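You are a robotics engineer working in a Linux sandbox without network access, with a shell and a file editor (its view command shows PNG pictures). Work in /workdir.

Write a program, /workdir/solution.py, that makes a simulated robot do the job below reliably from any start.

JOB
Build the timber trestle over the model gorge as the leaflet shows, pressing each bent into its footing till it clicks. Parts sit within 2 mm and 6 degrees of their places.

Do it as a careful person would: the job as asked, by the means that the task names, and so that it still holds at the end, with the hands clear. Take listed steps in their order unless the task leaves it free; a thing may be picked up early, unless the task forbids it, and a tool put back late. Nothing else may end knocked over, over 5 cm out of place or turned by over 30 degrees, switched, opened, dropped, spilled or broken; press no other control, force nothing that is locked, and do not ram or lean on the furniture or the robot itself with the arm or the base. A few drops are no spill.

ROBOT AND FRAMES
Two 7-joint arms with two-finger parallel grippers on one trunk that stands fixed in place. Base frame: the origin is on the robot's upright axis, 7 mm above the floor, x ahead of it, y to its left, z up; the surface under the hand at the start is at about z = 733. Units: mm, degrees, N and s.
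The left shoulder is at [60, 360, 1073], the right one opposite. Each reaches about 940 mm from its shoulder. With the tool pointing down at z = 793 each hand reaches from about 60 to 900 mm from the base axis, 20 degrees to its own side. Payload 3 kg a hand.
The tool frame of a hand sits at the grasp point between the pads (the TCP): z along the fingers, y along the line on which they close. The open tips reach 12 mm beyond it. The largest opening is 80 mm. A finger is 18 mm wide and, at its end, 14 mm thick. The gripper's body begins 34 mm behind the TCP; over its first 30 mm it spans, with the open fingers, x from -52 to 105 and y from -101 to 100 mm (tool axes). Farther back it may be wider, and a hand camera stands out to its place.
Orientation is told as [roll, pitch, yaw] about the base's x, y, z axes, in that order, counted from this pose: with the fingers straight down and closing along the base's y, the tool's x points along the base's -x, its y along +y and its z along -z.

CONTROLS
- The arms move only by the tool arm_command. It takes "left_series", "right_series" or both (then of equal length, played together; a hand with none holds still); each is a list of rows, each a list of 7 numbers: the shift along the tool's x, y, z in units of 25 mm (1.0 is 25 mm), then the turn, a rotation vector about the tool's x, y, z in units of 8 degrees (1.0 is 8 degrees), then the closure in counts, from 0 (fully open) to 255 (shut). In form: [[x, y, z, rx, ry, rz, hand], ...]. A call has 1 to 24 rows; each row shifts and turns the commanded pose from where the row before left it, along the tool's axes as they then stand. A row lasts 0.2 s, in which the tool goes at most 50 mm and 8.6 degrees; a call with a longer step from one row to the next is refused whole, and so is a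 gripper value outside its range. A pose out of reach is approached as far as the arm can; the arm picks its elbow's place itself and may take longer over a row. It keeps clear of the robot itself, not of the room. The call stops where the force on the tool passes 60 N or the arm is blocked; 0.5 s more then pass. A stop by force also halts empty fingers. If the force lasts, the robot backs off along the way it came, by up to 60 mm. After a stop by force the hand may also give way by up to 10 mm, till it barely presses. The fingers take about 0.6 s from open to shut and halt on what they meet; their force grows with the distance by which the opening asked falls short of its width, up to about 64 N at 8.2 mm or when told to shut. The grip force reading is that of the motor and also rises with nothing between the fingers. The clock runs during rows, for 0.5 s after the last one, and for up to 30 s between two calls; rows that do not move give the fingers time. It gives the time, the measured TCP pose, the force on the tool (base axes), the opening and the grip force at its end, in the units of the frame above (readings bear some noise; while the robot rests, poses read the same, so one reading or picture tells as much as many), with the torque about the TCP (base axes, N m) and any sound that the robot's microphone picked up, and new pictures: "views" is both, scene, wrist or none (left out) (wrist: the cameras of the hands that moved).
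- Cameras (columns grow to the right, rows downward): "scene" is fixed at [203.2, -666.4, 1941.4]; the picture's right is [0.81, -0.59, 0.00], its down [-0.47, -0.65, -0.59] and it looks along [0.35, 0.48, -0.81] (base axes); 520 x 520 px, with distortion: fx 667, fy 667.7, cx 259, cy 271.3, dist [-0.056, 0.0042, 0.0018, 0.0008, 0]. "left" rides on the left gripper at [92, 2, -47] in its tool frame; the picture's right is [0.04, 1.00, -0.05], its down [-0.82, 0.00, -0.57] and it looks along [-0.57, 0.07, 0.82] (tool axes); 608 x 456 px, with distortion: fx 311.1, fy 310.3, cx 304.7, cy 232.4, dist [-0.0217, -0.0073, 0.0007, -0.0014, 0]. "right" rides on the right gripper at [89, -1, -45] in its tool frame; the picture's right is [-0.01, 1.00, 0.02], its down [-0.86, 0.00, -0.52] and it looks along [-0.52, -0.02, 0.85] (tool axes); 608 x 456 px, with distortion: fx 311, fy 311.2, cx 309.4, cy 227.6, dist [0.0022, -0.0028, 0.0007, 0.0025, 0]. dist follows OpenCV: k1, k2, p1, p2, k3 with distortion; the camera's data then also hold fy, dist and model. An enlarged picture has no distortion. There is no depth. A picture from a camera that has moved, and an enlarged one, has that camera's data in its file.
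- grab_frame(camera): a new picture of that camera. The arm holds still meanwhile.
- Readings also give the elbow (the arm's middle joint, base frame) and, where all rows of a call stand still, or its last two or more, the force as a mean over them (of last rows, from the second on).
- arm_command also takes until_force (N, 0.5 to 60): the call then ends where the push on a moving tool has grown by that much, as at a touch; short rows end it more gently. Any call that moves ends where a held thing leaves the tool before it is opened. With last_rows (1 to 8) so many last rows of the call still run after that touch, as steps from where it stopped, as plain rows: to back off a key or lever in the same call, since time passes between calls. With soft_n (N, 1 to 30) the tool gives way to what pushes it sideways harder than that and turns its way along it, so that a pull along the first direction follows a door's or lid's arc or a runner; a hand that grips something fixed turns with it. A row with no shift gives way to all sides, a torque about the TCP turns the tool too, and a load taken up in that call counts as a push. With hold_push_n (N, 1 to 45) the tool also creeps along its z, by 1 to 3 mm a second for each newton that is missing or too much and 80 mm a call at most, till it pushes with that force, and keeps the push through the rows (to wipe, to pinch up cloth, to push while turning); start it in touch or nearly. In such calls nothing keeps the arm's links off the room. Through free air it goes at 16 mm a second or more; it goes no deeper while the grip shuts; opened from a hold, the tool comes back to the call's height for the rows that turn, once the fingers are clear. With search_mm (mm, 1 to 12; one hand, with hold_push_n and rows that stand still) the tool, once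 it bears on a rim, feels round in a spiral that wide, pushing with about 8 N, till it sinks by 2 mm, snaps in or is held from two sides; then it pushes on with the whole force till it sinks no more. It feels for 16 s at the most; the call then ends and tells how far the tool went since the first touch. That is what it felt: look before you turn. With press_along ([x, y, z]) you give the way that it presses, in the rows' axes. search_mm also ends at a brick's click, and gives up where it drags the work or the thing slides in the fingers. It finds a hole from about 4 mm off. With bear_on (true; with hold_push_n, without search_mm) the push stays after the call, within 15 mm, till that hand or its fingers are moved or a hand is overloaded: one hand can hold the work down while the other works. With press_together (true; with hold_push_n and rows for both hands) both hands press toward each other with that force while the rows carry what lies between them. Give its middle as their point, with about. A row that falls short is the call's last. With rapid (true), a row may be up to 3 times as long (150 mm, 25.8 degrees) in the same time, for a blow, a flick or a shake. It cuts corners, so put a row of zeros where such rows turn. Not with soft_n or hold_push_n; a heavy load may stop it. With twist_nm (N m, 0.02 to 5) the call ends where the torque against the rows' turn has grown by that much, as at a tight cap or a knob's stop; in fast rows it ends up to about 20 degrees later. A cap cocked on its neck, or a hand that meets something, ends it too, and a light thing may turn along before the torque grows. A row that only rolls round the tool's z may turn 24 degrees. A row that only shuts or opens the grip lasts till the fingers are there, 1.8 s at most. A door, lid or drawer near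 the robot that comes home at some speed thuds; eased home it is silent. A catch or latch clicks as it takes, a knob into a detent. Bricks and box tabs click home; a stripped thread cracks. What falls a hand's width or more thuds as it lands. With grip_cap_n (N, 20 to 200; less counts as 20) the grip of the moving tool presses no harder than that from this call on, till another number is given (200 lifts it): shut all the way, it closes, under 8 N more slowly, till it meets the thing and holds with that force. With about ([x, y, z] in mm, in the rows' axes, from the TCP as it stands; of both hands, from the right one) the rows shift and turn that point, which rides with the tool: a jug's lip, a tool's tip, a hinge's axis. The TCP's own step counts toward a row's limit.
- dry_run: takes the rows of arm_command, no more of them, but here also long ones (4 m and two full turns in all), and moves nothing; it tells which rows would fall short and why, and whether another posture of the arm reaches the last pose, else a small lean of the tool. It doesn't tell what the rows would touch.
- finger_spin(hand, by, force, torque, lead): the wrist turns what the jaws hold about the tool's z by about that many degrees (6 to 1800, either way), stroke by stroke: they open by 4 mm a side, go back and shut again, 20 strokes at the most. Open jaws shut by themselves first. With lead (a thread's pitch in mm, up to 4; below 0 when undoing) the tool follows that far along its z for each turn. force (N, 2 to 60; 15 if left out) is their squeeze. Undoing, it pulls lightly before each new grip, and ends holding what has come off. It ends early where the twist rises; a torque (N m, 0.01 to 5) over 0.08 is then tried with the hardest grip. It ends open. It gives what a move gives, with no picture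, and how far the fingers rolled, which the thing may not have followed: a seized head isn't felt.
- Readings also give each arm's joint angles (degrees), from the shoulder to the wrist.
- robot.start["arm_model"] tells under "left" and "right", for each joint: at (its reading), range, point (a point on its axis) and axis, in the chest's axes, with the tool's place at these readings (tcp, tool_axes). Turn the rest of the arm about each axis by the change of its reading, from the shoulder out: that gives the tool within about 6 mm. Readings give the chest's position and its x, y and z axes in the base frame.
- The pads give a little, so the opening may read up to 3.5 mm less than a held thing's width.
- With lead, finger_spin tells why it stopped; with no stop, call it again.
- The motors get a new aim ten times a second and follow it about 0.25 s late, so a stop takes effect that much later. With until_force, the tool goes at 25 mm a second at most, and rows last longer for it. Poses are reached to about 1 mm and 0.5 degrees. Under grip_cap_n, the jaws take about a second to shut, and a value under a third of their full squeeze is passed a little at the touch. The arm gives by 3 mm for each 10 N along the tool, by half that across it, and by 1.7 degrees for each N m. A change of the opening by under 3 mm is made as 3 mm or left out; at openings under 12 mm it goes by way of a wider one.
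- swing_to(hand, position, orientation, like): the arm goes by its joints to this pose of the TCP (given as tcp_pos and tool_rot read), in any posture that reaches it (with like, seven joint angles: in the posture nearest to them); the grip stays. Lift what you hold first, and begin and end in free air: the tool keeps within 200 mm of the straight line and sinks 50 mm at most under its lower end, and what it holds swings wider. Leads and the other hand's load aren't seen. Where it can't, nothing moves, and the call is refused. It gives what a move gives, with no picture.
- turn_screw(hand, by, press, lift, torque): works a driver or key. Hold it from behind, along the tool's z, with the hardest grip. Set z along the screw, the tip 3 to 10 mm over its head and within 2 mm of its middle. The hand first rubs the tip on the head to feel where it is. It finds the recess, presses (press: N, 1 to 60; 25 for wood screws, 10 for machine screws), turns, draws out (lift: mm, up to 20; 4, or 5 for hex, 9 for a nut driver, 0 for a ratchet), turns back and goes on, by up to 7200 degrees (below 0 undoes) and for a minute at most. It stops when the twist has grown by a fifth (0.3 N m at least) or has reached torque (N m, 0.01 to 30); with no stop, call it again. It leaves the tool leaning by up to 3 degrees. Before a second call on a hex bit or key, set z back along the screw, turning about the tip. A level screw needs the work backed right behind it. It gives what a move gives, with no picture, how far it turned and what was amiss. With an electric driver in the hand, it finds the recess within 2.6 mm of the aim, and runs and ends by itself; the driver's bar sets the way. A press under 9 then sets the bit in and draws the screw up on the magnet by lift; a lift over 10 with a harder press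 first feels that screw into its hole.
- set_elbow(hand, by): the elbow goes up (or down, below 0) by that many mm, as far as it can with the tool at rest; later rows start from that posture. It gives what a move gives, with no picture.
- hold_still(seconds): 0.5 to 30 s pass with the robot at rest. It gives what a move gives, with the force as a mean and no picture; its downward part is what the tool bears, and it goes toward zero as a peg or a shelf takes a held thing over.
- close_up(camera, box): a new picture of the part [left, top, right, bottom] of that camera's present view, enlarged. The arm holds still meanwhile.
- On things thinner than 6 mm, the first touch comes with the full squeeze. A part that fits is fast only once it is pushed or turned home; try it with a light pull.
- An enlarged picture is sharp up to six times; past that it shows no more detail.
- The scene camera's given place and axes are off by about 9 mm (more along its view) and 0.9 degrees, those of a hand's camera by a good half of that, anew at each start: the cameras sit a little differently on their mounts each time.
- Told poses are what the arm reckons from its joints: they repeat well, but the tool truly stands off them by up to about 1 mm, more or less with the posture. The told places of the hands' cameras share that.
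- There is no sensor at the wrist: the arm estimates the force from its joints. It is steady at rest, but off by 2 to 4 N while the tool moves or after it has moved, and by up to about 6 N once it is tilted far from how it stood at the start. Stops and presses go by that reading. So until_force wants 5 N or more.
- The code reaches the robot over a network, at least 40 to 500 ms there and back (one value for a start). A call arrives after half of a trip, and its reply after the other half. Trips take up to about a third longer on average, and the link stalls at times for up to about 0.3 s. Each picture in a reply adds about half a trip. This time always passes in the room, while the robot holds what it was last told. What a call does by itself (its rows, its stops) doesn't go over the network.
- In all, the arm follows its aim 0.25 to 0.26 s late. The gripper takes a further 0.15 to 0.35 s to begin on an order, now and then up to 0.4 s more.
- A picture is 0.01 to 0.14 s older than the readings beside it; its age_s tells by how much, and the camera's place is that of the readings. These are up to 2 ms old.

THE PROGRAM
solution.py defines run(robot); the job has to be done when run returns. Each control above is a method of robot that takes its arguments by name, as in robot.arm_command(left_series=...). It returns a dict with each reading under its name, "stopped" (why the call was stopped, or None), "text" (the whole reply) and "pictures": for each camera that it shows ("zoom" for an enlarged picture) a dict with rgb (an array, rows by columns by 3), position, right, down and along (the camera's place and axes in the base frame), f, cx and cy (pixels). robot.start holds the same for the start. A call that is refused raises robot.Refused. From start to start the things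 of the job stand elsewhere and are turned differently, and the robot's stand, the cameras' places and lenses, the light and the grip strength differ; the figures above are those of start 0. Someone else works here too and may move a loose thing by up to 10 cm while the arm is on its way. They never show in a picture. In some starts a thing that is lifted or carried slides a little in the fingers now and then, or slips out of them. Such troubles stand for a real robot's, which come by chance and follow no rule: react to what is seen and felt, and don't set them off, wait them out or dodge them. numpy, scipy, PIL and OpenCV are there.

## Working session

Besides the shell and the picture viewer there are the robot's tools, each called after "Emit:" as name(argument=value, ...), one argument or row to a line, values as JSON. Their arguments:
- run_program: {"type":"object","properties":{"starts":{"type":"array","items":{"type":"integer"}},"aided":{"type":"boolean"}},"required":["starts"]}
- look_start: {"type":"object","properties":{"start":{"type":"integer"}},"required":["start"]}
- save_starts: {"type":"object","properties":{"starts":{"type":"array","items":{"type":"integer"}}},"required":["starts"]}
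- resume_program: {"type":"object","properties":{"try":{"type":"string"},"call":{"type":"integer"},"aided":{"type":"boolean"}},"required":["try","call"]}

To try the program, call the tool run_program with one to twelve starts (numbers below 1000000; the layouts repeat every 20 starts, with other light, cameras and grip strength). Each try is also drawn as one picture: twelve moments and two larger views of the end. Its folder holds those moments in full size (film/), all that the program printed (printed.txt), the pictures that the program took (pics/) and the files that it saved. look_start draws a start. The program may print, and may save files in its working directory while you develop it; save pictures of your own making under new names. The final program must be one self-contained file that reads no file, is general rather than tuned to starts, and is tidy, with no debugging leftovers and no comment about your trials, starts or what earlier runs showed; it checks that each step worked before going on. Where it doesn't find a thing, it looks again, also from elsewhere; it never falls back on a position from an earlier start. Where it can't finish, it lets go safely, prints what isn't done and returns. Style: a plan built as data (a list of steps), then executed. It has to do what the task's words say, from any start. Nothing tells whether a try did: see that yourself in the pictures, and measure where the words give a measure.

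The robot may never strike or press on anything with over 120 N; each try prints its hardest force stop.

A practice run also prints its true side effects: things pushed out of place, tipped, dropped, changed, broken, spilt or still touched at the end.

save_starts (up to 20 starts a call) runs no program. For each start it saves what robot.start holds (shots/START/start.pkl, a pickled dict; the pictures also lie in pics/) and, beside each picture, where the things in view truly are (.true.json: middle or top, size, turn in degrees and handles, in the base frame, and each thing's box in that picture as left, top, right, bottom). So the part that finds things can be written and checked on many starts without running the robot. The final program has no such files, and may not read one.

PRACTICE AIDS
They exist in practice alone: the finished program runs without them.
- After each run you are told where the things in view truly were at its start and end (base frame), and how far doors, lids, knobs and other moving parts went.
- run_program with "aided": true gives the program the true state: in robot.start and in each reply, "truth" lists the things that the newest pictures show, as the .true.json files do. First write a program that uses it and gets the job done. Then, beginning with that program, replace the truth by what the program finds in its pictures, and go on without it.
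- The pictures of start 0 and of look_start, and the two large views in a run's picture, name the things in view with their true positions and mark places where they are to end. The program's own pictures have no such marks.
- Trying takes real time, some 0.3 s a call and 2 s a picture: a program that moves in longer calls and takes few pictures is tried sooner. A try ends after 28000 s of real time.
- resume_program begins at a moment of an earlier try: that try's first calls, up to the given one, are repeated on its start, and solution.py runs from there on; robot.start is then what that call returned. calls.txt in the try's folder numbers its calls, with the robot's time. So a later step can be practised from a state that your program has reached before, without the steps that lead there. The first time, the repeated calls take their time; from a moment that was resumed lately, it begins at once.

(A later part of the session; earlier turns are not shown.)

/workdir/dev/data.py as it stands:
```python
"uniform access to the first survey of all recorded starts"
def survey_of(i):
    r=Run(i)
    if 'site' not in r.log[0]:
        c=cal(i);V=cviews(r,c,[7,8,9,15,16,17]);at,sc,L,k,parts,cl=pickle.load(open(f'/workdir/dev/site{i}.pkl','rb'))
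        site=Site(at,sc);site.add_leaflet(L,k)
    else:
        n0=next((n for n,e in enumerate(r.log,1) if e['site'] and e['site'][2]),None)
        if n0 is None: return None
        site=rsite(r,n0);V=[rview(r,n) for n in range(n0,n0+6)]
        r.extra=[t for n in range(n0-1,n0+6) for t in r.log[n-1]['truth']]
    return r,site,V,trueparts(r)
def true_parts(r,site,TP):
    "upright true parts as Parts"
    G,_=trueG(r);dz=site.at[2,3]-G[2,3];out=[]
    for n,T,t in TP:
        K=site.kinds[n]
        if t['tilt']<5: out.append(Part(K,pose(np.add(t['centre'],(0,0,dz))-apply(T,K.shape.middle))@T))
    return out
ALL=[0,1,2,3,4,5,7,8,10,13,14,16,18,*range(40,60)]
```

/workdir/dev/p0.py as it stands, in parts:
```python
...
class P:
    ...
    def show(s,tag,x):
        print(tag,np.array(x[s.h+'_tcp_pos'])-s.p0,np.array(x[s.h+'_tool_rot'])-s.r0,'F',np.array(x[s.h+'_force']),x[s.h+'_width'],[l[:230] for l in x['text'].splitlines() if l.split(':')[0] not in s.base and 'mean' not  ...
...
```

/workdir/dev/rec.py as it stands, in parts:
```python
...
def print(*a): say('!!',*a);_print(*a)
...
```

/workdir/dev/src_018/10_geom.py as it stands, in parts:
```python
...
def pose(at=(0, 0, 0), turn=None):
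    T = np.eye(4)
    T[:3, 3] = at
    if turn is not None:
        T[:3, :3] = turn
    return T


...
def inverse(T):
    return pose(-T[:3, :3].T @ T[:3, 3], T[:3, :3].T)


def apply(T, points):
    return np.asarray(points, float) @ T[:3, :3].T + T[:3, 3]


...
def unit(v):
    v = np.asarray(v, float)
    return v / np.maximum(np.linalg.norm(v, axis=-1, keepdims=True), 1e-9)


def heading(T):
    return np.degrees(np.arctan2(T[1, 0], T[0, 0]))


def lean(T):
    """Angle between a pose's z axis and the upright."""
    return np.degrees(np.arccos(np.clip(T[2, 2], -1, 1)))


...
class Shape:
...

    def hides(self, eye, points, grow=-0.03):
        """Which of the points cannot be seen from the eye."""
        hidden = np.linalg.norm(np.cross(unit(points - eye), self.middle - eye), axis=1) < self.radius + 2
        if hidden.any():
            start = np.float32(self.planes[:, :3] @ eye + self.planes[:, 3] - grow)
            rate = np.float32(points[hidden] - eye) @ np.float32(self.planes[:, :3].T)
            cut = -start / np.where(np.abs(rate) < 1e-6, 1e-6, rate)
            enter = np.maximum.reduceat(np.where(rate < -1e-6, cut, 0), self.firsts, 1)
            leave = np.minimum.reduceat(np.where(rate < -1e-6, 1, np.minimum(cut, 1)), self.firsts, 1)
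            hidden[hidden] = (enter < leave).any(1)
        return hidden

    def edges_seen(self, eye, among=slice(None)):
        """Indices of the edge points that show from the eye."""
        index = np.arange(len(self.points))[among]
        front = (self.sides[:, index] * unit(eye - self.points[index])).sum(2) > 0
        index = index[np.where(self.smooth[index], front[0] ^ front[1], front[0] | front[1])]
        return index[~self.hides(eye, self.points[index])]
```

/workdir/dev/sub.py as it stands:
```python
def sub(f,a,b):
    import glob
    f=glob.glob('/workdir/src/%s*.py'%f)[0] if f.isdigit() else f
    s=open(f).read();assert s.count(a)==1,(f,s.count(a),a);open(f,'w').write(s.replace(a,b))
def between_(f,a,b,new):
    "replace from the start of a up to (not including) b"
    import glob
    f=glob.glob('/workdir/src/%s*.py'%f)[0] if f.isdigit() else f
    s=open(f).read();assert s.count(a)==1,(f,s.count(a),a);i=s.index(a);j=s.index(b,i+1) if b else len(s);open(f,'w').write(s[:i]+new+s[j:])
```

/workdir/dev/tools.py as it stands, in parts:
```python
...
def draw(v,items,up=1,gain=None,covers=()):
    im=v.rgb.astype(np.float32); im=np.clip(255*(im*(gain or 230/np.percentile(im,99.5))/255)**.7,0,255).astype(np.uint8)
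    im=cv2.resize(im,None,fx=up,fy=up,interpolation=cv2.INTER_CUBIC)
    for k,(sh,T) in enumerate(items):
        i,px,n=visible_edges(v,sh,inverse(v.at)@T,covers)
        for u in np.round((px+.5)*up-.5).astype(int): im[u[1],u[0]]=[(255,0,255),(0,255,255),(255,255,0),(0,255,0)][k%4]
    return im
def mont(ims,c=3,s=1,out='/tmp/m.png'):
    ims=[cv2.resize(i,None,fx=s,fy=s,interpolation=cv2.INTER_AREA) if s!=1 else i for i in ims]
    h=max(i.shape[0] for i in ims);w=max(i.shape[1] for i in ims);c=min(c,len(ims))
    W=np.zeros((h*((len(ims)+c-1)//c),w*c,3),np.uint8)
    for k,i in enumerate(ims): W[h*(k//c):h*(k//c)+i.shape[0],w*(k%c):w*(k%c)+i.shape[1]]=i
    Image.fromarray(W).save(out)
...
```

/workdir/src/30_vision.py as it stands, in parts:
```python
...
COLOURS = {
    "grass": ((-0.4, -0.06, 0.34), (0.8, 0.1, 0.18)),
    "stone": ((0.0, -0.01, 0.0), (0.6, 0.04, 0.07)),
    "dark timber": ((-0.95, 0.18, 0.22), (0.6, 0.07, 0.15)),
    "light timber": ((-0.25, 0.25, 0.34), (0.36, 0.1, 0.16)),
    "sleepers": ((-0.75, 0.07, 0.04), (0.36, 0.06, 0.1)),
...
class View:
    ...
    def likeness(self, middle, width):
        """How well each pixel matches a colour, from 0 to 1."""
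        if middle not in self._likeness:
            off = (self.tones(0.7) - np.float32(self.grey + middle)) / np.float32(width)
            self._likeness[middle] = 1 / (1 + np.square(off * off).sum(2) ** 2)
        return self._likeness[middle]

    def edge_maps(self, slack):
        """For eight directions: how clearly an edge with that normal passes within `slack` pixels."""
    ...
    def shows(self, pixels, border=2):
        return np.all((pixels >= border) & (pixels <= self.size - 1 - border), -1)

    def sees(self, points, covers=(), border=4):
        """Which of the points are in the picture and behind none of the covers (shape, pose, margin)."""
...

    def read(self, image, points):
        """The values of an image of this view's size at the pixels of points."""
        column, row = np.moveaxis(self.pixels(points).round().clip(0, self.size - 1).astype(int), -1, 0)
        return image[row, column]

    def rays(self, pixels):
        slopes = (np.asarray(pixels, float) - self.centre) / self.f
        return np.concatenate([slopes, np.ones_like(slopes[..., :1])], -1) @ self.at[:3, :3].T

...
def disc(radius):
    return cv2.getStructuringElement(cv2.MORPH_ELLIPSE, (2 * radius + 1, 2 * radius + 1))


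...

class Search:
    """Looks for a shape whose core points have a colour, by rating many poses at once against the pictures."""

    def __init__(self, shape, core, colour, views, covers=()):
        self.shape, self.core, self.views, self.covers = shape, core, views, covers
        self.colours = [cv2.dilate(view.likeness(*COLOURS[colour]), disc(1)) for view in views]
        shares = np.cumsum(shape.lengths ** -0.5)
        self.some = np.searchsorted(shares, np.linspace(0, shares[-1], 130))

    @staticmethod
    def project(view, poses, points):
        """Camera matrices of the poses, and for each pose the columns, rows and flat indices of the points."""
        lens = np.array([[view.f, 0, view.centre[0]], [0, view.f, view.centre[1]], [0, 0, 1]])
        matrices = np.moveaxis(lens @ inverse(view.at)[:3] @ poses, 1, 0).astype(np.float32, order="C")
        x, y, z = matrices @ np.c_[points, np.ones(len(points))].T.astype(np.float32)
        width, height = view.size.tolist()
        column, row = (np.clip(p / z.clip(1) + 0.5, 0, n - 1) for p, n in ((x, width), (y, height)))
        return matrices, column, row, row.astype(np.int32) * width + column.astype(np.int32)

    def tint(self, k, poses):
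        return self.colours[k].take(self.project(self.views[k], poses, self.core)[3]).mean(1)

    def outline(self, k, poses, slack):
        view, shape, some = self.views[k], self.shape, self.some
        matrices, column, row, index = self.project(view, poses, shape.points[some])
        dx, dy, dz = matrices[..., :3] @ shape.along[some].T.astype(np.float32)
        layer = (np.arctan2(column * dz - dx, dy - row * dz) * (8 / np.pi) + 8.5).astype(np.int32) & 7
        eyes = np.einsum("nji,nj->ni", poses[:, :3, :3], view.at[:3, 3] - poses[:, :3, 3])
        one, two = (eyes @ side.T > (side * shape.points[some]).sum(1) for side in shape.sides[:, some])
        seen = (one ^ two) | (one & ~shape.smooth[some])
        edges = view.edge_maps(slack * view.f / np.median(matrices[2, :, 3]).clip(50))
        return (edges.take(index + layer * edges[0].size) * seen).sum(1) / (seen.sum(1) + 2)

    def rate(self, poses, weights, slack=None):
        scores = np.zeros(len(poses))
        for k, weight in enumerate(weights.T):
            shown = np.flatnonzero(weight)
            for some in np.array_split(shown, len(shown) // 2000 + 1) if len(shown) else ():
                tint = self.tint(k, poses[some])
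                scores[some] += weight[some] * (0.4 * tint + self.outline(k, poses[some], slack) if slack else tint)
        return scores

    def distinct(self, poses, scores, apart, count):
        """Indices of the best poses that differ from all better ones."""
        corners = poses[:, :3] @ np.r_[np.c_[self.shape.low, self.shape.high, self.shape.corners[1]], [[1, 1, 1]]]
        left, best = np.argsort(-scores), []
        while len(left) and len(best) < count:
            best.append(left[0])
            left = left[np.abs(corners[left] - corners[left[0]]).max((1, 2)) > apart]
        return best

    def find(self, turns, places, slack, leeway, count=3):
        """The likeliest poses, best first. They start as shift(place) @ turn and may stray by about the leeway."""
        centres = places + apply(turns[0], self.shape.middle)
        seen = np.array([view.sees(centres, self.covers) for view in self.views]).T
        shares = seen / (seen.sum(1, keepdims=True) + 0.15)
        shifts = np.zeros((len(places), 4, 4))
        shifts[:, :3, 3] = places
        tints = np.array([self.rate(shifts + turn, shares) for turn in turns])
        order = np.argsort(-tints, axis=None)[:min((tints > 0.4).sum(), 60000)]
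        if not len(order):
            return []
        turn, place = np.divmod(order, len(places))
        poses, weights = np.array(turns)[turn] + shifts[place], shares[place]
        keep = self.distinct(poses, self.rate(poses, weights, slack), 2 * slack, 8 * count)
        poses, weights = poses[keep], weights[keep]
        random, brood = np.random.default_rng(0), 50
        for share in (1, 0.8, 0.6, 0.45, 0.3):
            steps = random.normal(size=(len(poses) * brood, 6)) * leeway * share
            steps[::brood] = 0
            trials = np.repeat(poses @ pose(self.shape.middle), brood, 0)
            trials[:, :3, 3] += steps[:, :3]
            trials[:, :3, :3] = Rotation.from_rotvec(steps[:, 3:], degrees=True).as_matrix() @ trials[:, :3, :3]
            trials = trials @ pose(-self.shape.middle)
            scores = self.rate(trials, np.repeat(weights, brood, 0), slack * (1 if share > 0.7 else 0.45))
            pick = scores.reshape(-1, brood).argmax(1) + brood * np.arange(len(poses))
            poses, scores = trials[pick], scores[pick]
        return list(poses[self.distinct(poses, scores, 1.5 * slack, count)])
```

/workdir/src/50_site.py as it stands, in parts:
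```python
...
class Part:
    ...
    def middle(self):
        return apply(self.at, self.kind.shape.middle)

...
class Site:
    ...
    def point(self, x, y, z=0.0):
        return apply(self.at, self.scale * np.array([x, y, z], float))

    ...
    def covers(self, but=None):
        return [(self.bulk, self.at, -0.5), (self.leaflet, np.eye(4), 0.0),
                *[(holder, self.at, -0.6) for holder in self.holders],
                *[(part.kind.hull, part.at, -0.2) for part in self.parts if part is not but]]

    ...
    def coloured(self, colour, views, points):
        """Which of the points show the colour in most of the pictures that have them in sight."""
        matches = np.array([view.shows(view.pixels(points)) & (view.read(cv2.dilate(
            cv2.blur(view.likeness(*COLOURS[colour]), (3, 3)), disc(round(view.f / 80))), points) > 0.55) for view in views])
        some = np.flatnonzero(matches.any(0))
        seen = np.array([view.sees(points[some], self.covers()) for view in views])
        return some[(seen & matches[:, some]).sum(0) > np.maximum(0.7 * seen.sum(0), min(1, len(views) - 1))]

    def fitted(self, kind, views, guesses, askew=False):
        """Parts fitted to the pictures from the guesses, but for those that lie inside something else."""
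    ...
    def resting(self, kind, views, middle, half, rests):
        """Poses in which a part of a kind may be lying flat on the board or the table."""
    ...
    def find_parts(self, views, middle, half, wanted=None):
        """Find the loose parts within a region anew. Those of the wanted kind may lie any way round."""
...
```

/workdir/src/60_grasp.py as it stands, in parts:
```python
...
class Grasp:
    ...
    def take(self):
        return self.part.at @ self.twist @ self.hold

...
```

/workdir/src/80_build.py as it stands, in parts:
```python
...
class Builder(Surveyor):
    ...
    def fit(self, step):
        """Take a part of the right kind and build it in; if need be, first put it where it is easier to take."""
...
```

View /tmp/m.png

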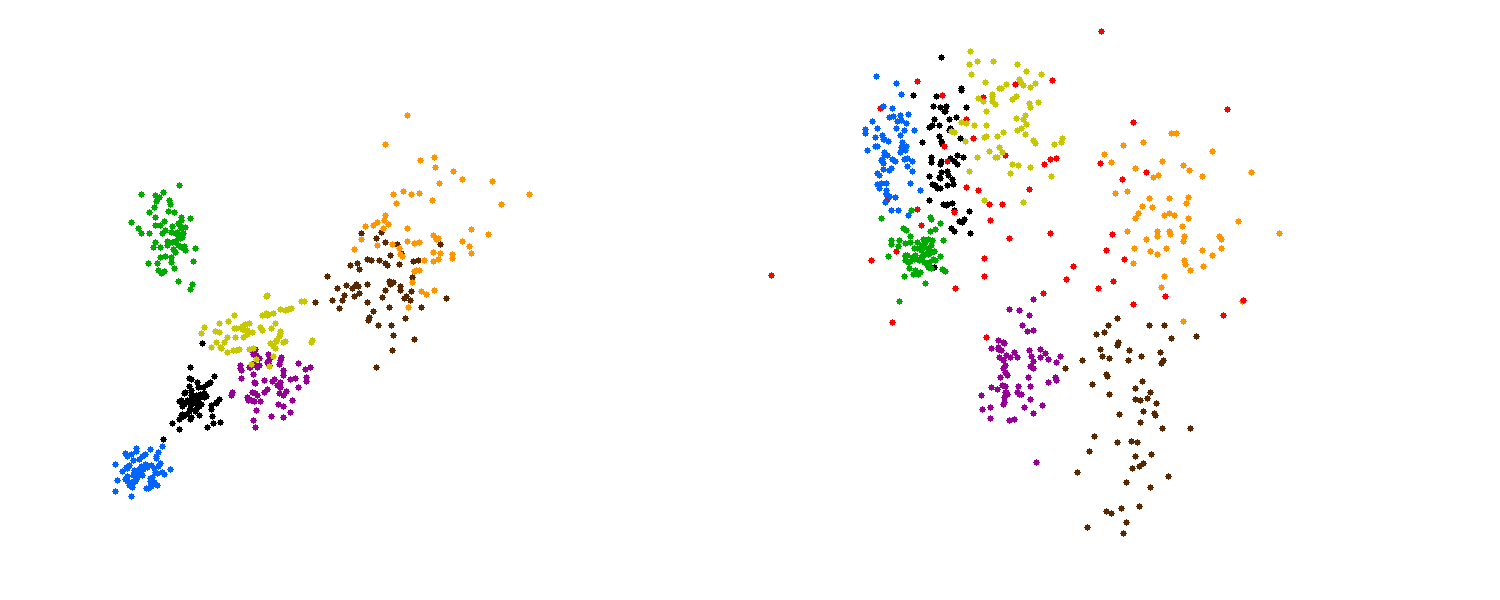

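```bash
cd /workdir
cat > dev/b1.py <<'E'
"offline first survey benchmark"
import os;os.environ['OMP_NUM_THREADS']=os.environ['OPENBLAS_NUM_THREADS']='1'
exec(open('/workdir/dev/tools.py').read());exec(open('/workdir/dev/data.py').read())
import time,multiprocessing;cv2.setNumThreads(1)
def job(i):
    r,site,V,TP=survey_of(i);t0=time.time()
    site.find_parts(V,site.point(-20,0),(380,580))
    d=lambda p,t:np.linalg.norm(p.middle-t['centre'])
    bad=[(n,t['centre'],t['tilt']) for n,T,t in TP if min([d(p,t) for p in site.parts if p.kind.name==n]+[999])>4.5]
    false=[(p.kind.name,p.middle.round().tolist(),round(p.fit.score,2),round(p.fit.evidence)) for p in site.parts if min([d(p,t) for n,T,t in TP if p.kind.name==n and abs(lean(p.at)-t['tilt'])<20]+[999])>4.5]
    return f'{i} {time.time()-t0:.0f}s {len(site.parts)}/{len(TP)} min {min(p.fit.score for p in site.parts):.2f}'+(f' MISSED {bad}' if bad else '')+(f' FALSE {false}' if false else '')
if __name__=='__main__':
    with multiprocessing.Pool(2) as P:
        for l in P.imap(job,list(map(int,sys.argv[1:])) or ALL): print(l,end='\n' if 'MISSED' in l or 'FALSE' in l else ' | ',flush=True)
E
python - <<'E'
exec(open('/workdir/dev/sub.py').read())
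between_('30','    "grass":','}','''    "grass": ((-0.4, -0.06, 0.36), (0.8, 0.11, 0.2)),
    "stone": ((0.0, -0.005, 0.0), (0.65, 0.04, 0.08)),
    "dark timber": ((-1.0, 0.21, 0.24), (0.8, 0.11, 0.22)),
    "light timber": ((-0.25, 0.29, 0.44), (0.5, 0.16, 0.3)),
    "sleepers": ((-0.8, 0.07, 0.03), (0.45, 0.07, 0.13)),
    "red": ((-0.4, 0.85, 0.4), (0.9, 0.45, 0.55)),
''')
E
time python dev/b1.py
```

```text
0 18s 13/13 min 0.57 | 1 18s 13/13 min 0.66 | 2 14s 13/13 min 0.64 | 3 24s 13/13 min 0.61 MISSED [('short bent', [602.0, 176.0, 773.0], 0)] FALSE [('short bent', [708.0, -148.0, 772.0], 0.66, 515)]
4 18s 13/13 min 0.50 | 5 16s 13/13 min 0.66 | 7 21s 13/13 min 0.57 | 8 12s 13/13 min 0.65 | 10 22s 12/13 min 0.49 MISSED [('medium bent', [790.0, 108.0, 780.0], 0), ('short bent', [670.0, 198.0, 770.0], 0), ('short bent', [673.0, 120.0, 770.0], 0)] FALSE [('short bent', [794.0, -202.0, 770.0], 0.58, 420), ('short bent', [800.0, -15.0, 771.0], 0.49, 292)]
13 25s 11/13 min 0.54 MISSED [('medium bent', [735.0, 144.0, 785.0], 0), ('medium bent', [740.0, 215.0, 785.0], 0), ('short bent', [598.0, 200.0, 775.0], 0), ('short bent', [615.0, 128.0, 775.0], 0)] FALSE [('short bent', [760.0, -5.0, 775.0], 0.54, 500), ('short bent', [760.0, -163.0, 775.0], 0.55, 397)]
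14 23s 13/13 min 0.42 MISSED [('abutment', [853.0, -74.0, 756.0], 25)] FALSE [('abutment', [1115.0, 258.0, 747.0], 0.42, 88)]
16 25s 10/13 min 0.56 MISSED [('medium bent', [794.0, 130.0, 789.0], 0), ('medium bent', [801.0, 83.0, 789.0], 0), ('short bent', [687.0, 115.0, 779.0], 0), ('short bent', [695.0, 147.0, 779.0], 0)] FALSE [('short bent', [788.0, -206.0, 778.0], 0.56, 567), ('abutment', [877.0, -422.0, 753.0], 0.72, 636)]
18 16s 13/13 min 0.61 | 40 12s 11/13 min 0.75 MISSED [('platform', [490.0, -77.0, 742.0], 0), ('short bent', [615.0, 228.0, 765.0], 0)]
41 14s 12/13 min 0.63 MISSED [('short bent', [628.0, 200.0, 770.0], 0)]
42 14s 11/13 min 0.65 MISSED [('short bent', [595.0, 275.0, 777.0], 0), ('short bent', [599.0, 246.0, 777.0], 0)]
43 13s 13/13 min 0.49 | 44 12s 12/13 min 0.67 MISSED [('short bent', [600.0, 161.0, 774.0], 0)]
45 15s 11/13 min 0.68 MISSED [('short bent', [664.0, 282.0, 768.0], 0), ('short bent', [674.0, 250.0, 768.0], 0)]
46 12s 12/13 min 0.68 MISSED [('short bent', [646.0, 231.0, 769.0], 0)]
47 14s 12/13 min 0.60 MISSED [('short bent', [613.0, 233.0, 774.0], 0), ('abutment', [822.0, -73.0, 763.0], 0)] FALSE [('abutment', [1014.0, 236.0, 750.0], 0.6, 134)]
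48 12s 13/13 min 0.64 | 49 14s 11/13 min 0.58 MISSED [('short bent', [613.0, 168.0, 770.0], 0), ('short bent', [614.0, 212.0, 770.0], 0)]
50 12s 12/13 min 0.72 MISSED [('short bent', [673.0, 120.0, 770.0], 0)]
51 13s 11/13 min 0.68 MISSED [('short bent', [596.0, 220.0, 777.0], 0), ('short bent', [596.0, 266.0, 777.0], 0)]
52 13s 12/13 min 0.69 MISSED [('short bent', [638.0, 327.0, 766.0], 0)]
53 14s 10/13 min 0.71 MISSED [('short bent', [598.0, 199.0, 775.0], 0), ('short bent', [615.0, 128.0, 775.0], 0), ('tall bent', [626.0, 101.0, 792.0], 0)]
54 16s 12/13 min 0.64 MISSED [('short bent', [657.0, 229.0, 771.0], 0), ('abutment', [853.0, -74.0, 756.0], 24)] FALSE [('abutment', [920.0, -186.0, 747.0], 0.64, 129)]
55 12s 12/13 min 0.75 MISSED [('short bent', [623.0, 133.0, 771.0], 0)]
56 14s 12/13 min 0.74 MISSED [('short bent', [687.0, 115.0, 779.0], 0)] FALSE [('abutment', [876.0, -423.0, 754.0], 0.82, 674)]
57 23s 13/13 min 0.58 | 58 12s 12/13 min 0.78 MISSED [('short bent', [647.0, 165.0, 767.0], 0)]
59 14s 12/13 min 0.66 MISSED [('short bent', [603.0, 225.0, 771.0], 0)]
real	4m31.175s
user	8m49.127s
sys	0m1.942s
```

```bash
cd /workdir && cat > dev/t24.py <<'E'
"why is a part missed? t24 kindname starts.."
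exec(open('/workdir/dev/tools.py').read());exec(open('/workdir/dev/data.py').read())
name=sys.argv[1]
for i in map(int,sys.argv[2:]):
    r,site,V,TP=survey_of(i);T=true_parts(r,site,TP);K=site.kinds[name]
    site.parts=[p for p in T if p.kind is not K];mine=[p for p in T if p.kind is K]
    S=Search(K.sketch,K.core,K.colour,V,site.covers())
    def desc(P):
        c=apply(P,[K.sketch.middle]);seen=np.array([v.sees(c,S.covers) for v in V]).T;w=seen/(seen.sum(1,keepdims=True)+.15)
        col=len(site.coloured(K.colour,V,apply(P,[K.core.mean(0)])))
        f=site.fitted(K,V,[P])
        return f'{c[0].round()} h{heading(P)%180:4.0f} seen{seen[0]*1} col{col} tint {S.rate(P[None],w)[0]:.2f} coarse {S.rate(P[None],w,2.5)[0]:.2f} fine {S.rate(P[None],w,2.5*.45)[0]:.2f} fit '+(f'{f[0].fit.score:.2f} {np.round(f[0].fit.scores,2)} {f[0].fit.counts}' if f else '-')
    print('==',i)
    for p in mine: print(' TRUE ',desc(p.at))
    for P in site.resting(K,V,site.point(-20,0),(380,580),K.rests[:1]): print(' guess',desc(P))
E
python dev/t24.py "short bent" 3 10 16 42 2>&1 | cut -c1-200; python dev/t24.py "medium bent" 13 16 | cut -c1-200
```

```text
== 3
 TRUE  [602. 176. 771.] h 177 seen[0 0 0 0 1 1] col1 tint 0.89 coarse 0.73 fine 0.67 fit 0.59 [0.   0.   0.31 0.81 0.48 0.76] [0, 26, 200, 262, 509, 414]
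 TRUE  [619. 206. 771.] h 172 seen[0 0 1 1 1 1] col1 tint 0.91 coarse 0.80 fine 0.73 fit 0.70 [0.   0.37 0.41 0.92 0.85 0.86] [0, 171, 656, 677, 425, 260]
 guess [619. 205. 771.] h 173 seen[0 0 1 1 1 1] col1 tint 0.92 coarse 0.80 fine 0.74 fit 0.68 [0.   0.37 0.41 0.84 0.85 0.86] [0, 171, 655, 676, 426, 245]
 guess [618. 206. 771.] h 173 seen[0 0 1 1 1 1] col1 tint 0.92 coarse 0.80 fine 0.74 fit 0.71 [0.   0.37 0.41 0.92 0.85 0.87] [0, 171, 655, 677, 425, 260]
 guess [ 708. -147.  771.] h  88 seen[1 0 1 0 0 1] col0 tint 0.34 coarse 0.58 fine 0.54 fit 0.66 [0.46 0.63 0.58 0.69 0.86 0.78] [143, 154, 454, 188, 18, 482]
 guess [ 707. -151.  771.] h  83 seen[0 0 1 0 0 1] col1 tint 0.49 coarse 0.75 fine 0.72 fit 0.63 [0.68 0.57 0.49 0.65 0.   0.76] [113, 120, 453, 167, 8, 481]
 guess [ 711. -158.  771.] h  89 seen[0 0 1 0 0 1] col1 tint 0.52 coarse 0.76 fine 0.72 fit 0.60 [0.5  0.48 0.4  0.53 0.   0.85] [94, 90, 449, 127, 0, 482]
 guess [ 714. -152.  771.] h  90 seen[0 0 1 1 0 1] col0 tint 0.29 coarse 0.56 fine 0.52 fit -
== 10
 TRUE  [670. 198. 768.] h 176 seen[0 0 0 1 1 1] col1 tint 0.94 coarse 0.81 fine 0.74 fit 0.73 [0.   0.   0.   0.7  0.59 0.89] [0, 0, 0, 711, 376, 459]
 TRUE  [673. 120. 768.] h 177 seen[0 0 0 1 1 1] col1 tint 0.94 coarse 0.79 fine 0.72 fit 0.71 [0.   0.   0.11 0.61 0.68 0.88] [0, 0, 9, 609, 590, 474]
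 guess [ 793. -197.  768.] h  85 seen[0 0 1 0 0 1] col1 tint 0.74 coarse 0.89 fine 0.87 fit 0.48 [0.31 0.66 0.66 0.62 0.25 0.37] [166, 134, 464, 191, 230, 389]
 guess [ 793. -202.  768.] h  85 seen[0 0 1 0 0 1] col1 tint 0.76 coarse 0.89 fine 0.86 fit 0.58 [0.43 0.61 0.77 0.58 0.19 0.58] [121, 98, 461, 148, 186, 477]
 guess [ 796. -192.  768.] h  94 seen[0 0 1 0 1 1] col0 tint 0.53 coarse 0.69 fine 0.65 fit 0.44 [0.21 0.69 0.62 0.67 0.13 0.34] [195, 173, 466, 227, 287, 468]
 guess [ 794. -198.  768.] h  95 seen[0 0 1 0 0 1] col1 tint 0.76 coarse 0.88 fine 0.84 fit -
 guess [ 793. -214.  768.] h  85 seen[0 0 1 0 0 1] col1 tint 0.72 coarse 0.86 fine 0.83 fit 0.57 [0.54 0.67 0.57 0.68 0.18 0.63] [56, 51, 456, 77, 90, 363]
 guess [800. -15. 768.] h  92 seen[0 0 1 0 0 1] col1 tint 0.79 coarse 0.87 fine 0.82 fit 0.49 [0.51 0.33 0.46 0.26 0.43 0.7 ] [177, 212, 364, 168, 126, 450]
== 16
 TRUE  [687. 115. 777.] h 175 seen[0 0 0 1 1 1] col1 tint 0.94 coarse 0.75 fine 0.68 fit 0.64 [0.   0.   0.67 0.76 0.53 0.61] [0, 0, 19, 560, 534, 434]
 TRUE  [695. 147. 777.] h 177 seen[0 0 0 1 1 1] col1 tint 0.94 coarse 0.75 fine 0.70 fit 0.74 [0.   0.   0.33 0.8  0.8  0.86] [0, 0, 295, 697, 435, 444]
 guess [ 787. -207.  777.] h  79 seen[0 0 1 0 1 1] col0 tint 0.67 coarse 0.74 fine 0.69 fit 0.56 [0.19 0.82 0.67 0.5  0.66 0.54] [306, 266, 474, 358, 266, 508]
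 guess [ 793. -212.  777.] h 101 seen[1 0 1 1 1 1] col0 tint 0.49 coarse 0.50 fine 0.47 fit -
 guess [ 787. -214.  777.] h  81 seen[0 0 1 0 1 1] col0 tint 0.67 coarse 0.72 fine 0.68 fit 0.59 [0.2  0.81 0.63 0.67 0.71 0.54] [224, 195, 470, 265, 173, 514]
 guess [800. -55. 777.] h  89 seen[0 1 1 0 0 1] col1 tint 0.70 coarse 0.74 fine 0.71 fit 0.54 [0.5  0.56 0.35 0.22 0.81 0.81] [277, 290, 537, 239, 241, 457]
 guess [808. -45. 777.] h  80 seen[1 1 1 1 0 1] col1 tint 0.57 coarse 0.54 fine 0.50 fit -
 guess [ 793. -223.  777.] h 101 seen[0 0 1 1 0 1] col0 tint 0.66 coarse 0.66 fine 0.62 fit -
== 42
 TRUE  [595. 275. 775.] h 178 seen[1 1 1 0 0 0] col1 tint 0.94 coarse 0.72 fine 0.65 fit 0.71 [0.7  0.7  0.77 0.   0.   0.  ] [625, 376, 240, 0, 0, 0]
 TRUE  [599. 246. 775.] h 177 seen[1 1 1 0 0 0] col1 tint 0.93 coarse 0.75 fine 0.68 fit 0.63 [0.63 0.53 0.79 0.81 0.   0.  ] [675, 394, 133, 81, 0, 0]
 guess [709. 223. 774.] h 166 seen[0 0 0 0 0 0] col0 tint 0.00 coarse 0.00 fine 0.00 fit -
 guess [711. 219. 774.] h   1 seen[0 0 0 0 0 0] col0 tint 0.00 coarse 0.00 fine 0.00 fit -
 guess [704. 220. 774.] h 180 seen[0 0 0 0 0 0] col0 tint 0.00 coarse 0.00 fine 0.00 fit -
 guess [718. 221. 774.] h 166 seen[0 0 0 0 0 0] col0 tint 0.00 coarse 0.00 fine 0.00 fit -
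 guess [701. 221. 774.] h 175 seen[0 0 0 0 0 0] col0 tint 0.00 coarse 0.00 fine 0.00 fit -
 guess [712. 254. 774.] h 174 seen[0 0 0 0 0 0] col0 tint 0.00 coarse 0.00 fine 0.00 fit -
== 13
 TRUE  [735. 144. 782.] h   2 seen[0 0 1 1 1 1] col1 tint 0.93 coarse 0.78 fine 0.72 fit 0.81 [0.   0.68 0.71 0.8  0.9  0.94] [0, 201, 1073, 1002, 885, 425]
 TRUE  [740. 215. 782.] h   2 seen[0 1 1 1 1 1] col1 tint 0.80 coarse 0.69 fine 0.66 fit 0.76 [0.   0.56 0.62 0.79 0.95 0.96] [0, 562, 826, 1070, 617, 312]
 guess [757.   7. 783.] h  91 seen[1 0 1 1 1 1] col1 tint 0.49 coarse 0.49 fine 0.46 fit 0.41 [0.3  0.7  0.49 0.17 0.76 0.3 ] [644, 24, 690, 614, 556, 288]
 guess [759.   0. 783.] h  85 seen[1 0 1 1 1 1] col1 tint 0.52 coarse 0.50 fine 0.48 fit -
 guess [ 759. -167.  783.] h  89 seen[0 0 1 1 1 1] col0 tint 0.48 coarse 0.58 fine 0.53 fit 0.42 [0.31 0.82 0.38 0.46 0.28 0.32] [537, 480, 536, 533, 576, 477]
 guess [754.   9. 783.] h  96 seen[1 0 1 1 0 1] col1 tint 0.56 coarse 0.57 fine 0.53 fit -
 guess [ 759. -173.  783.] h  89 seen[0 0 1 0 1 1] col0 tint 0.60 coarse 0.71 fine 0.66 fit 0.41 [0.37 0.85 0.31 0.44 0.23 0.36] [499, 420, 520, 477, 503, 591]
 guess [753.   3. 783.] h  99 seen[1 0 1 1 1 1] col1 tint 0.48 coarse 0.49 fine 0.45 fit -
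== 16
 TRUE  [794. 130. 787.] h 176 seen[0 1 1 1 1 1] col1 tint 0.87 coarse 0.74 fine 0.68 fit 0.73 [0.   0.73 0.56 0.76 0.82 0.92] [0, 1085, 938, 1081, 837, 202]
 TRUE  [801.  83. 787.] h 175 seen[0 1 1 1 1 1] col1 tint 0.86 coarse 0.71 fine 0.66 fit 0.76 [0.   0.69 0.67 0.75 0.83 0.96] [0, 674, 920, 991, 965, 451]
 guess [802. -41. 786.] h  88 seen[1 1 1 1 0 1] col1 tint 0.47 coarse 0.50 fine 0.45 fit -
 guess [ 786. -224.  786.] h  82 seen[0 0 1 1 0 1] col0 tint 0.56 coarse 0.65 fine 0.61 fit 0.44 [0.2  0.82 0.22 0.49 0.3  0.55] [596, 476, 558, 613, 107, 642]
 guess [804. -32. 786.] h  88 seen[1 1 1 0 0 1] col1 tint 0.52 coarse 0.56 fine 0.51 fit -
 guess [803. -27. 786.] h  88 seen[0 1 1 0 0 1] col0 tint 0.64 coarse 0.69 fine 0.63 fit -
 guess [ 784. -230.  786.] h  79 seen[0 0 1 0 0 1] col1 tint 0.74 coarse 0.86 fine 0.81 fit 0.41 [0.15 0.8  0.24 0.47 0.08 0.5 ] [510, 419, 543, 544, 50, 607]
 guess [ 788. -225.  786.] h  88 seen[1 1 1 1 0 1] col0 tint 0.46 coarse 0.45 fine 0.41 fit 0.44 [0.24 0.51 0.5  0.6  0.   0.45] [620, 520, 525, 638, 129, 620]
```

```bash
cd /workdir && cp -r src dev/src_019 && python - <<'E'
exec(open('/workdir/dev/sub.py').read())
between_('10','    def hides(','    def edges_seen','''    def meets(self, eye, points, grow):
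        """After what share of the way from the eye to each point the shape is met; 1 if it is not."""
        shares = np.ones(len(points))
        near = np.linalg.norm(np.cross(unit(points - eye), self.middle - eye), axis=1) < self.radius + 2
        if near.any():
            start = np.float32(self.planes[:, :3] @ eye + self.planes[:, 3] - grow)
            rate = np.float32(points[near] - eye) @ np.float32(self.planes[:, :3].T)
            cut = -start / np.where(np.abs(rate) < 1e-6, 1e-6, rate)
            enter = np.maximum.reduceat(np.where(rate < -1e-6, cut, 0), self.firsts, 1)
            leave = np.minimum.reduceat(np.where(rate < -1e-6, 1, np.minimum(cut, 1)), self.firsts, 1)
            shares[near] = np.where(enter < leave, enter, 1).min(1)
        return shares

    def hides(self, eye, points, grow=-0.03):
        """Which of the points cannot be seen from the eye."""
        return self.meets(eye, points, grow) < 1

''')
sub('30','''    def read(self, image, points):''','''    def depths(self, covers):
        """How far each pixel sees before it comes near one of the covers. Those at the border see nothing."""
        coarse = self.size // 2
        pixels = (np.mgrid[:coarse[0], :coarse[1]].T.reshape(-1, 2) + 0.5) * self.size / coarse - 0.5
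        eye, ends = self.at[:3, 3], self.at[:3, 3] + 2000 * self.rays(pixels)
        shares = np.min([shape.meets(apply(inverse(at), eye), apply(inverse(at), ends), grow)
                         for shape, at, grow in [*covers, *self.covers]], 0)
        depths = cv2.erode(np.float32(2000 * shares).reshape(coarse[::-1]), disc(1))
        return np.pad(cv2.resize(depths, tuple(self.size - 2), interpolation=cv2.INTER_NEAREST), 1)

    def read(self, image, points):''')
between_('30','class Search:','    def distinct','''class Search:
    """Looks for a shape whose core points have a colour, by rating many poses at once against the pictures."""

    def __init__(self, shape, core, colour, views, covers=()):
        self.shape, self.core, self.views = shape, core, views
        self.colours = [cv2.dilate(view.likeness(*COLOURS[colour]), disc(1)) for view in views]
        self.depths = [view.depths(covers) for view in views]
        shares = np.cumsum(shape.lengths ** -0.5)
        self.some = np.searchsorted(shares, np.linspace(0, shares[-1], 130))

    def project(self, k, poses, points):
        """Camera matrices of the poses and, for each, the points' columns, rows, flat indices and whether they show."""
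        view = self.views[k]
        lens = np.array([[view.f, 0, view.centre[0]], [0, view.f, view.centre[1]], [0, 0, 1]])
        matrices = np.moveaxis(lens @ inverse(view.at)[:3] @ poses, 1, 0).astype(np.float32, order="C")
        x, y, z = matrices @ np.c_[points, np.ones(len(points))].T.astype(np.float32)
        width, height = view.size.tolist()
        column, row = (np.clip(p / z.clip(1) + 0.5, 0, n - 1) for p, n in ((x, width), (y, height)))
        index = row.astype(np.int32) * width + column.astype(np.int32)
        return matrices, column, row, index, z.clip(1) < self.depths[k].take(index)

    def tint(self, k, poses):
        *_, index, seen = self.project(k, poses, self.core)
        return self.colours[k].take(index), seen

    def outline(self, k, poses, slack):
        view, shape, some = self.views[k], self.shape, self.some
        matrices, column, row, index, seen = self.project(k, poses, shape.points[some])
        dx, dy, dz = matrices[..., :3] @ shape.along[some].T.astype(np.float32)
        layer = (np.arctan2(column * dz - dx, dy - row * dz) * (8 / np.pi) + 8.5).astype(np.int32) & 7
        eyes = np.einsum("nji,nj->ni", poses[:, :3, :3], view.at[:3, 3] - poses[:, :3, 3])
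        one, two = (eyes @ side.T > (side * shape.points[some]).sum(1) for side in shape.sides[:, some])
        edges = view.edge_maps(slack * view.f / np.median(matrices[2, :, 3]).clip(50))
        return edges.take(index + layer * edges[0].size), seen & ((one ^ two) | (one & ~shape.smooth[some]))

    def pooled(self, measure, poses, *more):
        """The mean of a measure over all points that show; less where few do."""
        total, shown = np.zeros((2, len(poses)))
        for k, view in enumerate(self.views):
            inside = np.flatnonzero(view.shows(view.pixels(poses[:, :3] @ np.r_[self.shape.middle, 1])))
            for some in np.array_split(inside, len(inside) // 2000 + 1) if len(inside) else ():
                values, seen = measure(k, poses[some], *more)
                total[some] += (values * seen).mean(1)
                shown[some] += seen.mean(1)
        return total / (shown + 0.2)

    def rate(self, poses, slack=None):
        tint = self.pooled(self.tint, poses)
        return 0.5 * tint + self.pooled(self.outline, poses, slack) if slack else tint

''')
between_('30','        centres = places + apply(turns[0]',None,'''        shifts = np.zeros((len(places), 4, 4))
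        shifts[:, :3, 3] = places
        tints = np.array([self.rate(shifts + turn) for turn in turns])
        order = np.argsort(-tints, axis=None)[:min((tints > 0.4).sum(), 60000)]
        if not len(order):
            return []
        turn, place = np.divmod(order, len(places))
        poses = np.array(turns)[turn] + shifts[place]
        poses = poses[self.distinct(poses, self.rate(poses, slack), 2 * slack, 8 * count)]
        random, brood = np.random.default_rng(0), 50
        for share in (1, 0.8, 0.6, 0.45, 0.3):
            steps = random.normal(size=(len(poses) * brood, 6)) * leeway * share
            steps[::brood] = 0
            trials = np.repeat(poses @ pose(self.shape.middle), brood, 0)
            trials[:, :3, 3] += steps[:, :3]
            trials[:, :3, :3] = Rotation.from_rotvec(steps[:, 3:], degrees=True).as_matrix() @ trials[:, :3, :3]
            trials = trials @ pose(-self.shape.middle)
            scores = self.rate(trials, slack * (1 if share > 0.7 else 0.45))
            pick = scores.reshape(-1, brood).argmax(1) + brood * np.arange(len(poses))
            poses, scores = trials[pick], scores[pick]
        return list(poses[self.distinct(poses, scores, 1.5 * slack, count)])
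''')
sub('dev/t24.py',"c=apply(P,[K.sketch.middle]);seen=np.array([v.sees(c,S.covers) for v in V]).T;w=seen/(seen.sum(1,keepdims=True)+.15)","c=apply(P,[K.sketch.middle]);seen=np.array([v.sees(c,site.covers()) for v in V]).T")
s=open('dev/t24.py').read().replace('P[None],w','P[None]');open('dev/t24.py','w').write(s)
E
time python dev/b1.py 3 10 13 16 40 41 42 45 47 53
```

```text
3 35s 13/13 min 0.60 | 10 21s 13/13 min 0.67 | 13 31s 13/13 min 0.60 MISSED [('short bent', [598.0, 200.0, 775.0], 0)] FALSE [('short bent', [754.0, 4.0, 775.0], 0.6, 455)]
16 26s 13/13 min 0.52 MISSED [('short bent', [687.0, 115.0, 779.0], 0)] FALSE [('short bent', [801.0, -50.0, 779.0], 0.52, 408), ('abutment', [877.0, -422.0, 753.0], 0.72, 633)]
40 18s 12/13 min 0.73 MISSED [('platform', [490.0, -77.0, 742.0], 0)]
41 20s 13/13 min 0.64 | 42 23s 13/13 min 0.63 | 45 22s 13/13 min 0.44 | 47 18s 13/13 min 0.65 | 53 20s 13/13 min 0.71 | 
real	2m5.928s
user	3m55.567s
sys	0m0.981s
```

```bash
cd /workdir && python dev/t24.py "short bent" 13 16 2>&1 | cut -c1-200; cat > /tmp/v.py <<'E'
exec(open('/workdir/dev/tools.py').read());exec(open('/workdir/dev/data.py').read())
r,site,V,TP=survey_of(13);site.find_parts(V,site.point(-20,0),(380,580))
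I=[]
for v in (V[2],V[3],V[5]):
    im=draw(v,[(p.kind.shape,p.at) for p in site.parts if 'bent' in p.kind.name],up=2,covers=site.covers()[:2]);c=(v.pixels([site.point(0,150,0)])[0]*2).astype(int).clip(300,[916,608])
    L=cv2.resize(np.uint8(255*np.dstack([v.likeness(*COLOURS['dark timber'])]*3)),None,fx=2,fy=2)
    I+=[x[c[1]-300:c[1]+300,c[0]-300:c[0]+300] for x in (im,L)]
mont(I[::2]+I[1::2],3,.85)
E
python /tmp/v.py
```

```text
== 13
 TRUE  [598. 200. 772.] h  17 seen[0 1 1 1 1 1] col1 tint 0.89 coarse 0.87 fine 0.81 fit 0.64 [0.   0.32 0.17 0.84 0.73 0.92] [0, 419, 386, 665, 360, 532]
 TRUE  [615. 128. 772.] h  14 seen[0 0 0 1 1 1] col1 tint 0.94 coarse 0.89 fine 0.82 fit 0.60 [0.   0.41 1.   0.5  0.59 0.89] [0, 230, 12, 575, 609, 367]
 guess [754.  11. 773.] h  91 seen[0 0 1 0 0 1] col1 tint 0.86 coarse 0.92 fine 0.86 fit 0.75 [0.62 0.   0.87 0.42 0.47 0.83] [154, 0, 501, 131, 114, 434]
 guess [614. 128. 773.] h  18 seen[0 0 0 1 1 1] col1 tint 0.94 coarse 0.91 fine 0.86 fit 0.60 [0.   0.39 0.92 0.54 0.55 0.93] [0, 234, 13, 580, 612, 316]
 guess [753.   4. 773.] h  90 seen[0 0 1 0 0 1] col1 tint 0.83 coarse 0.90 fine 0.86 fit 0.60 [0.54 0.75 0.76 0.37 0.65 0.48] [212, 18, 523, 167, 179, 436]
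 guess [756.  16. 773.] h  91 seen[0 0 1 0 0 1] col1 tint 0.82 coarse 0.90 fine 0.85 fit -
 guess [756.  24. 773.] h  90 seen[0 0 1 0 0 1] col1 tint 0.85 coarse 0.90 fine 0.84 fit -
 guess [ 760. -187.  773.] h 107 seen[0 0 1 0 0 1] col1 tint 0.86 coarse 0.88 fine 0.83 fit -
== 16
 TRUE  [687. 115. 777.] h 175 seen[0 0 0 1 1 1] col1 tint 0.92 coarse 0.82 fine 0.75 fit 0.64 [0.   0.   0.67 0.76 0.53 0.61] [0, 0, 19, 560, 534, 434]
 TRUE  [695. 147. 777.] h 177 seen[0 0 0 1 1 1] col1 tint 0.93 coarse 0.85 fine 0.79 fit 0.74 [0.   0.   0.33 0.8  0.8  0.86] [0, 0, 295, 697, 435, 444]
 guess [802. -33. 777.] h  88 seen[0 0 1 0 0 1] col1 tint 0.84 coarse 0.87 fine 0.81 fit 0.44 [0.57 0.56 0.42 0.25 0.51 0.41] [115, 159, 552, 89, 88, 450]
 guess [695. 146. 777.] h 178 seen[0 0 0 1 1 1] col1 tint 0.93 coarse 0.86 fine 0.81 fit 0.75 [0.   0.   0.3  0.8  0.85 0.86] [0, 0, 297, 697, 437, 444]
 guess [ 785. -242.  777.] h  92 seen[0 0 1 0 0 1] col1 tint 0.89 coarse 0.88 fine 0.81 fit 0.44 [0.42 0.61 0.55 0.57 0.   0.33] [63, 48, 378, 76, 0, 493]
 guess [695. 147. 777.] h 180 seen[0 0 0 1 1 1] col1 tint 0.94 coarse 0.86 fine 0.81 fit 0.75 [0.   0.   0.32 0.82 0.82 0.86] [0, 0, 300, 697, 437, 444]
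 guess [801. -49. 777.] h  86 seen[0 0 1 0 0 1] col1 tint 0.82 coarse 0.86 fine 0.80 fit 0.51 [0.4  0.65 0.33 0.3  0.81 0.7 ] [236, 243, 531, 202, 211, 383]
 guess [802. -39. 777.] h  89 seen[0 0 1 0 0 1] col1 tint 0.84 coarse 0.85 fine 0.80 fit 0.51 [0.54 0.66 0.51 0.37 0.62 0.44] [152, 188, 547, 156, 123, 452]
```

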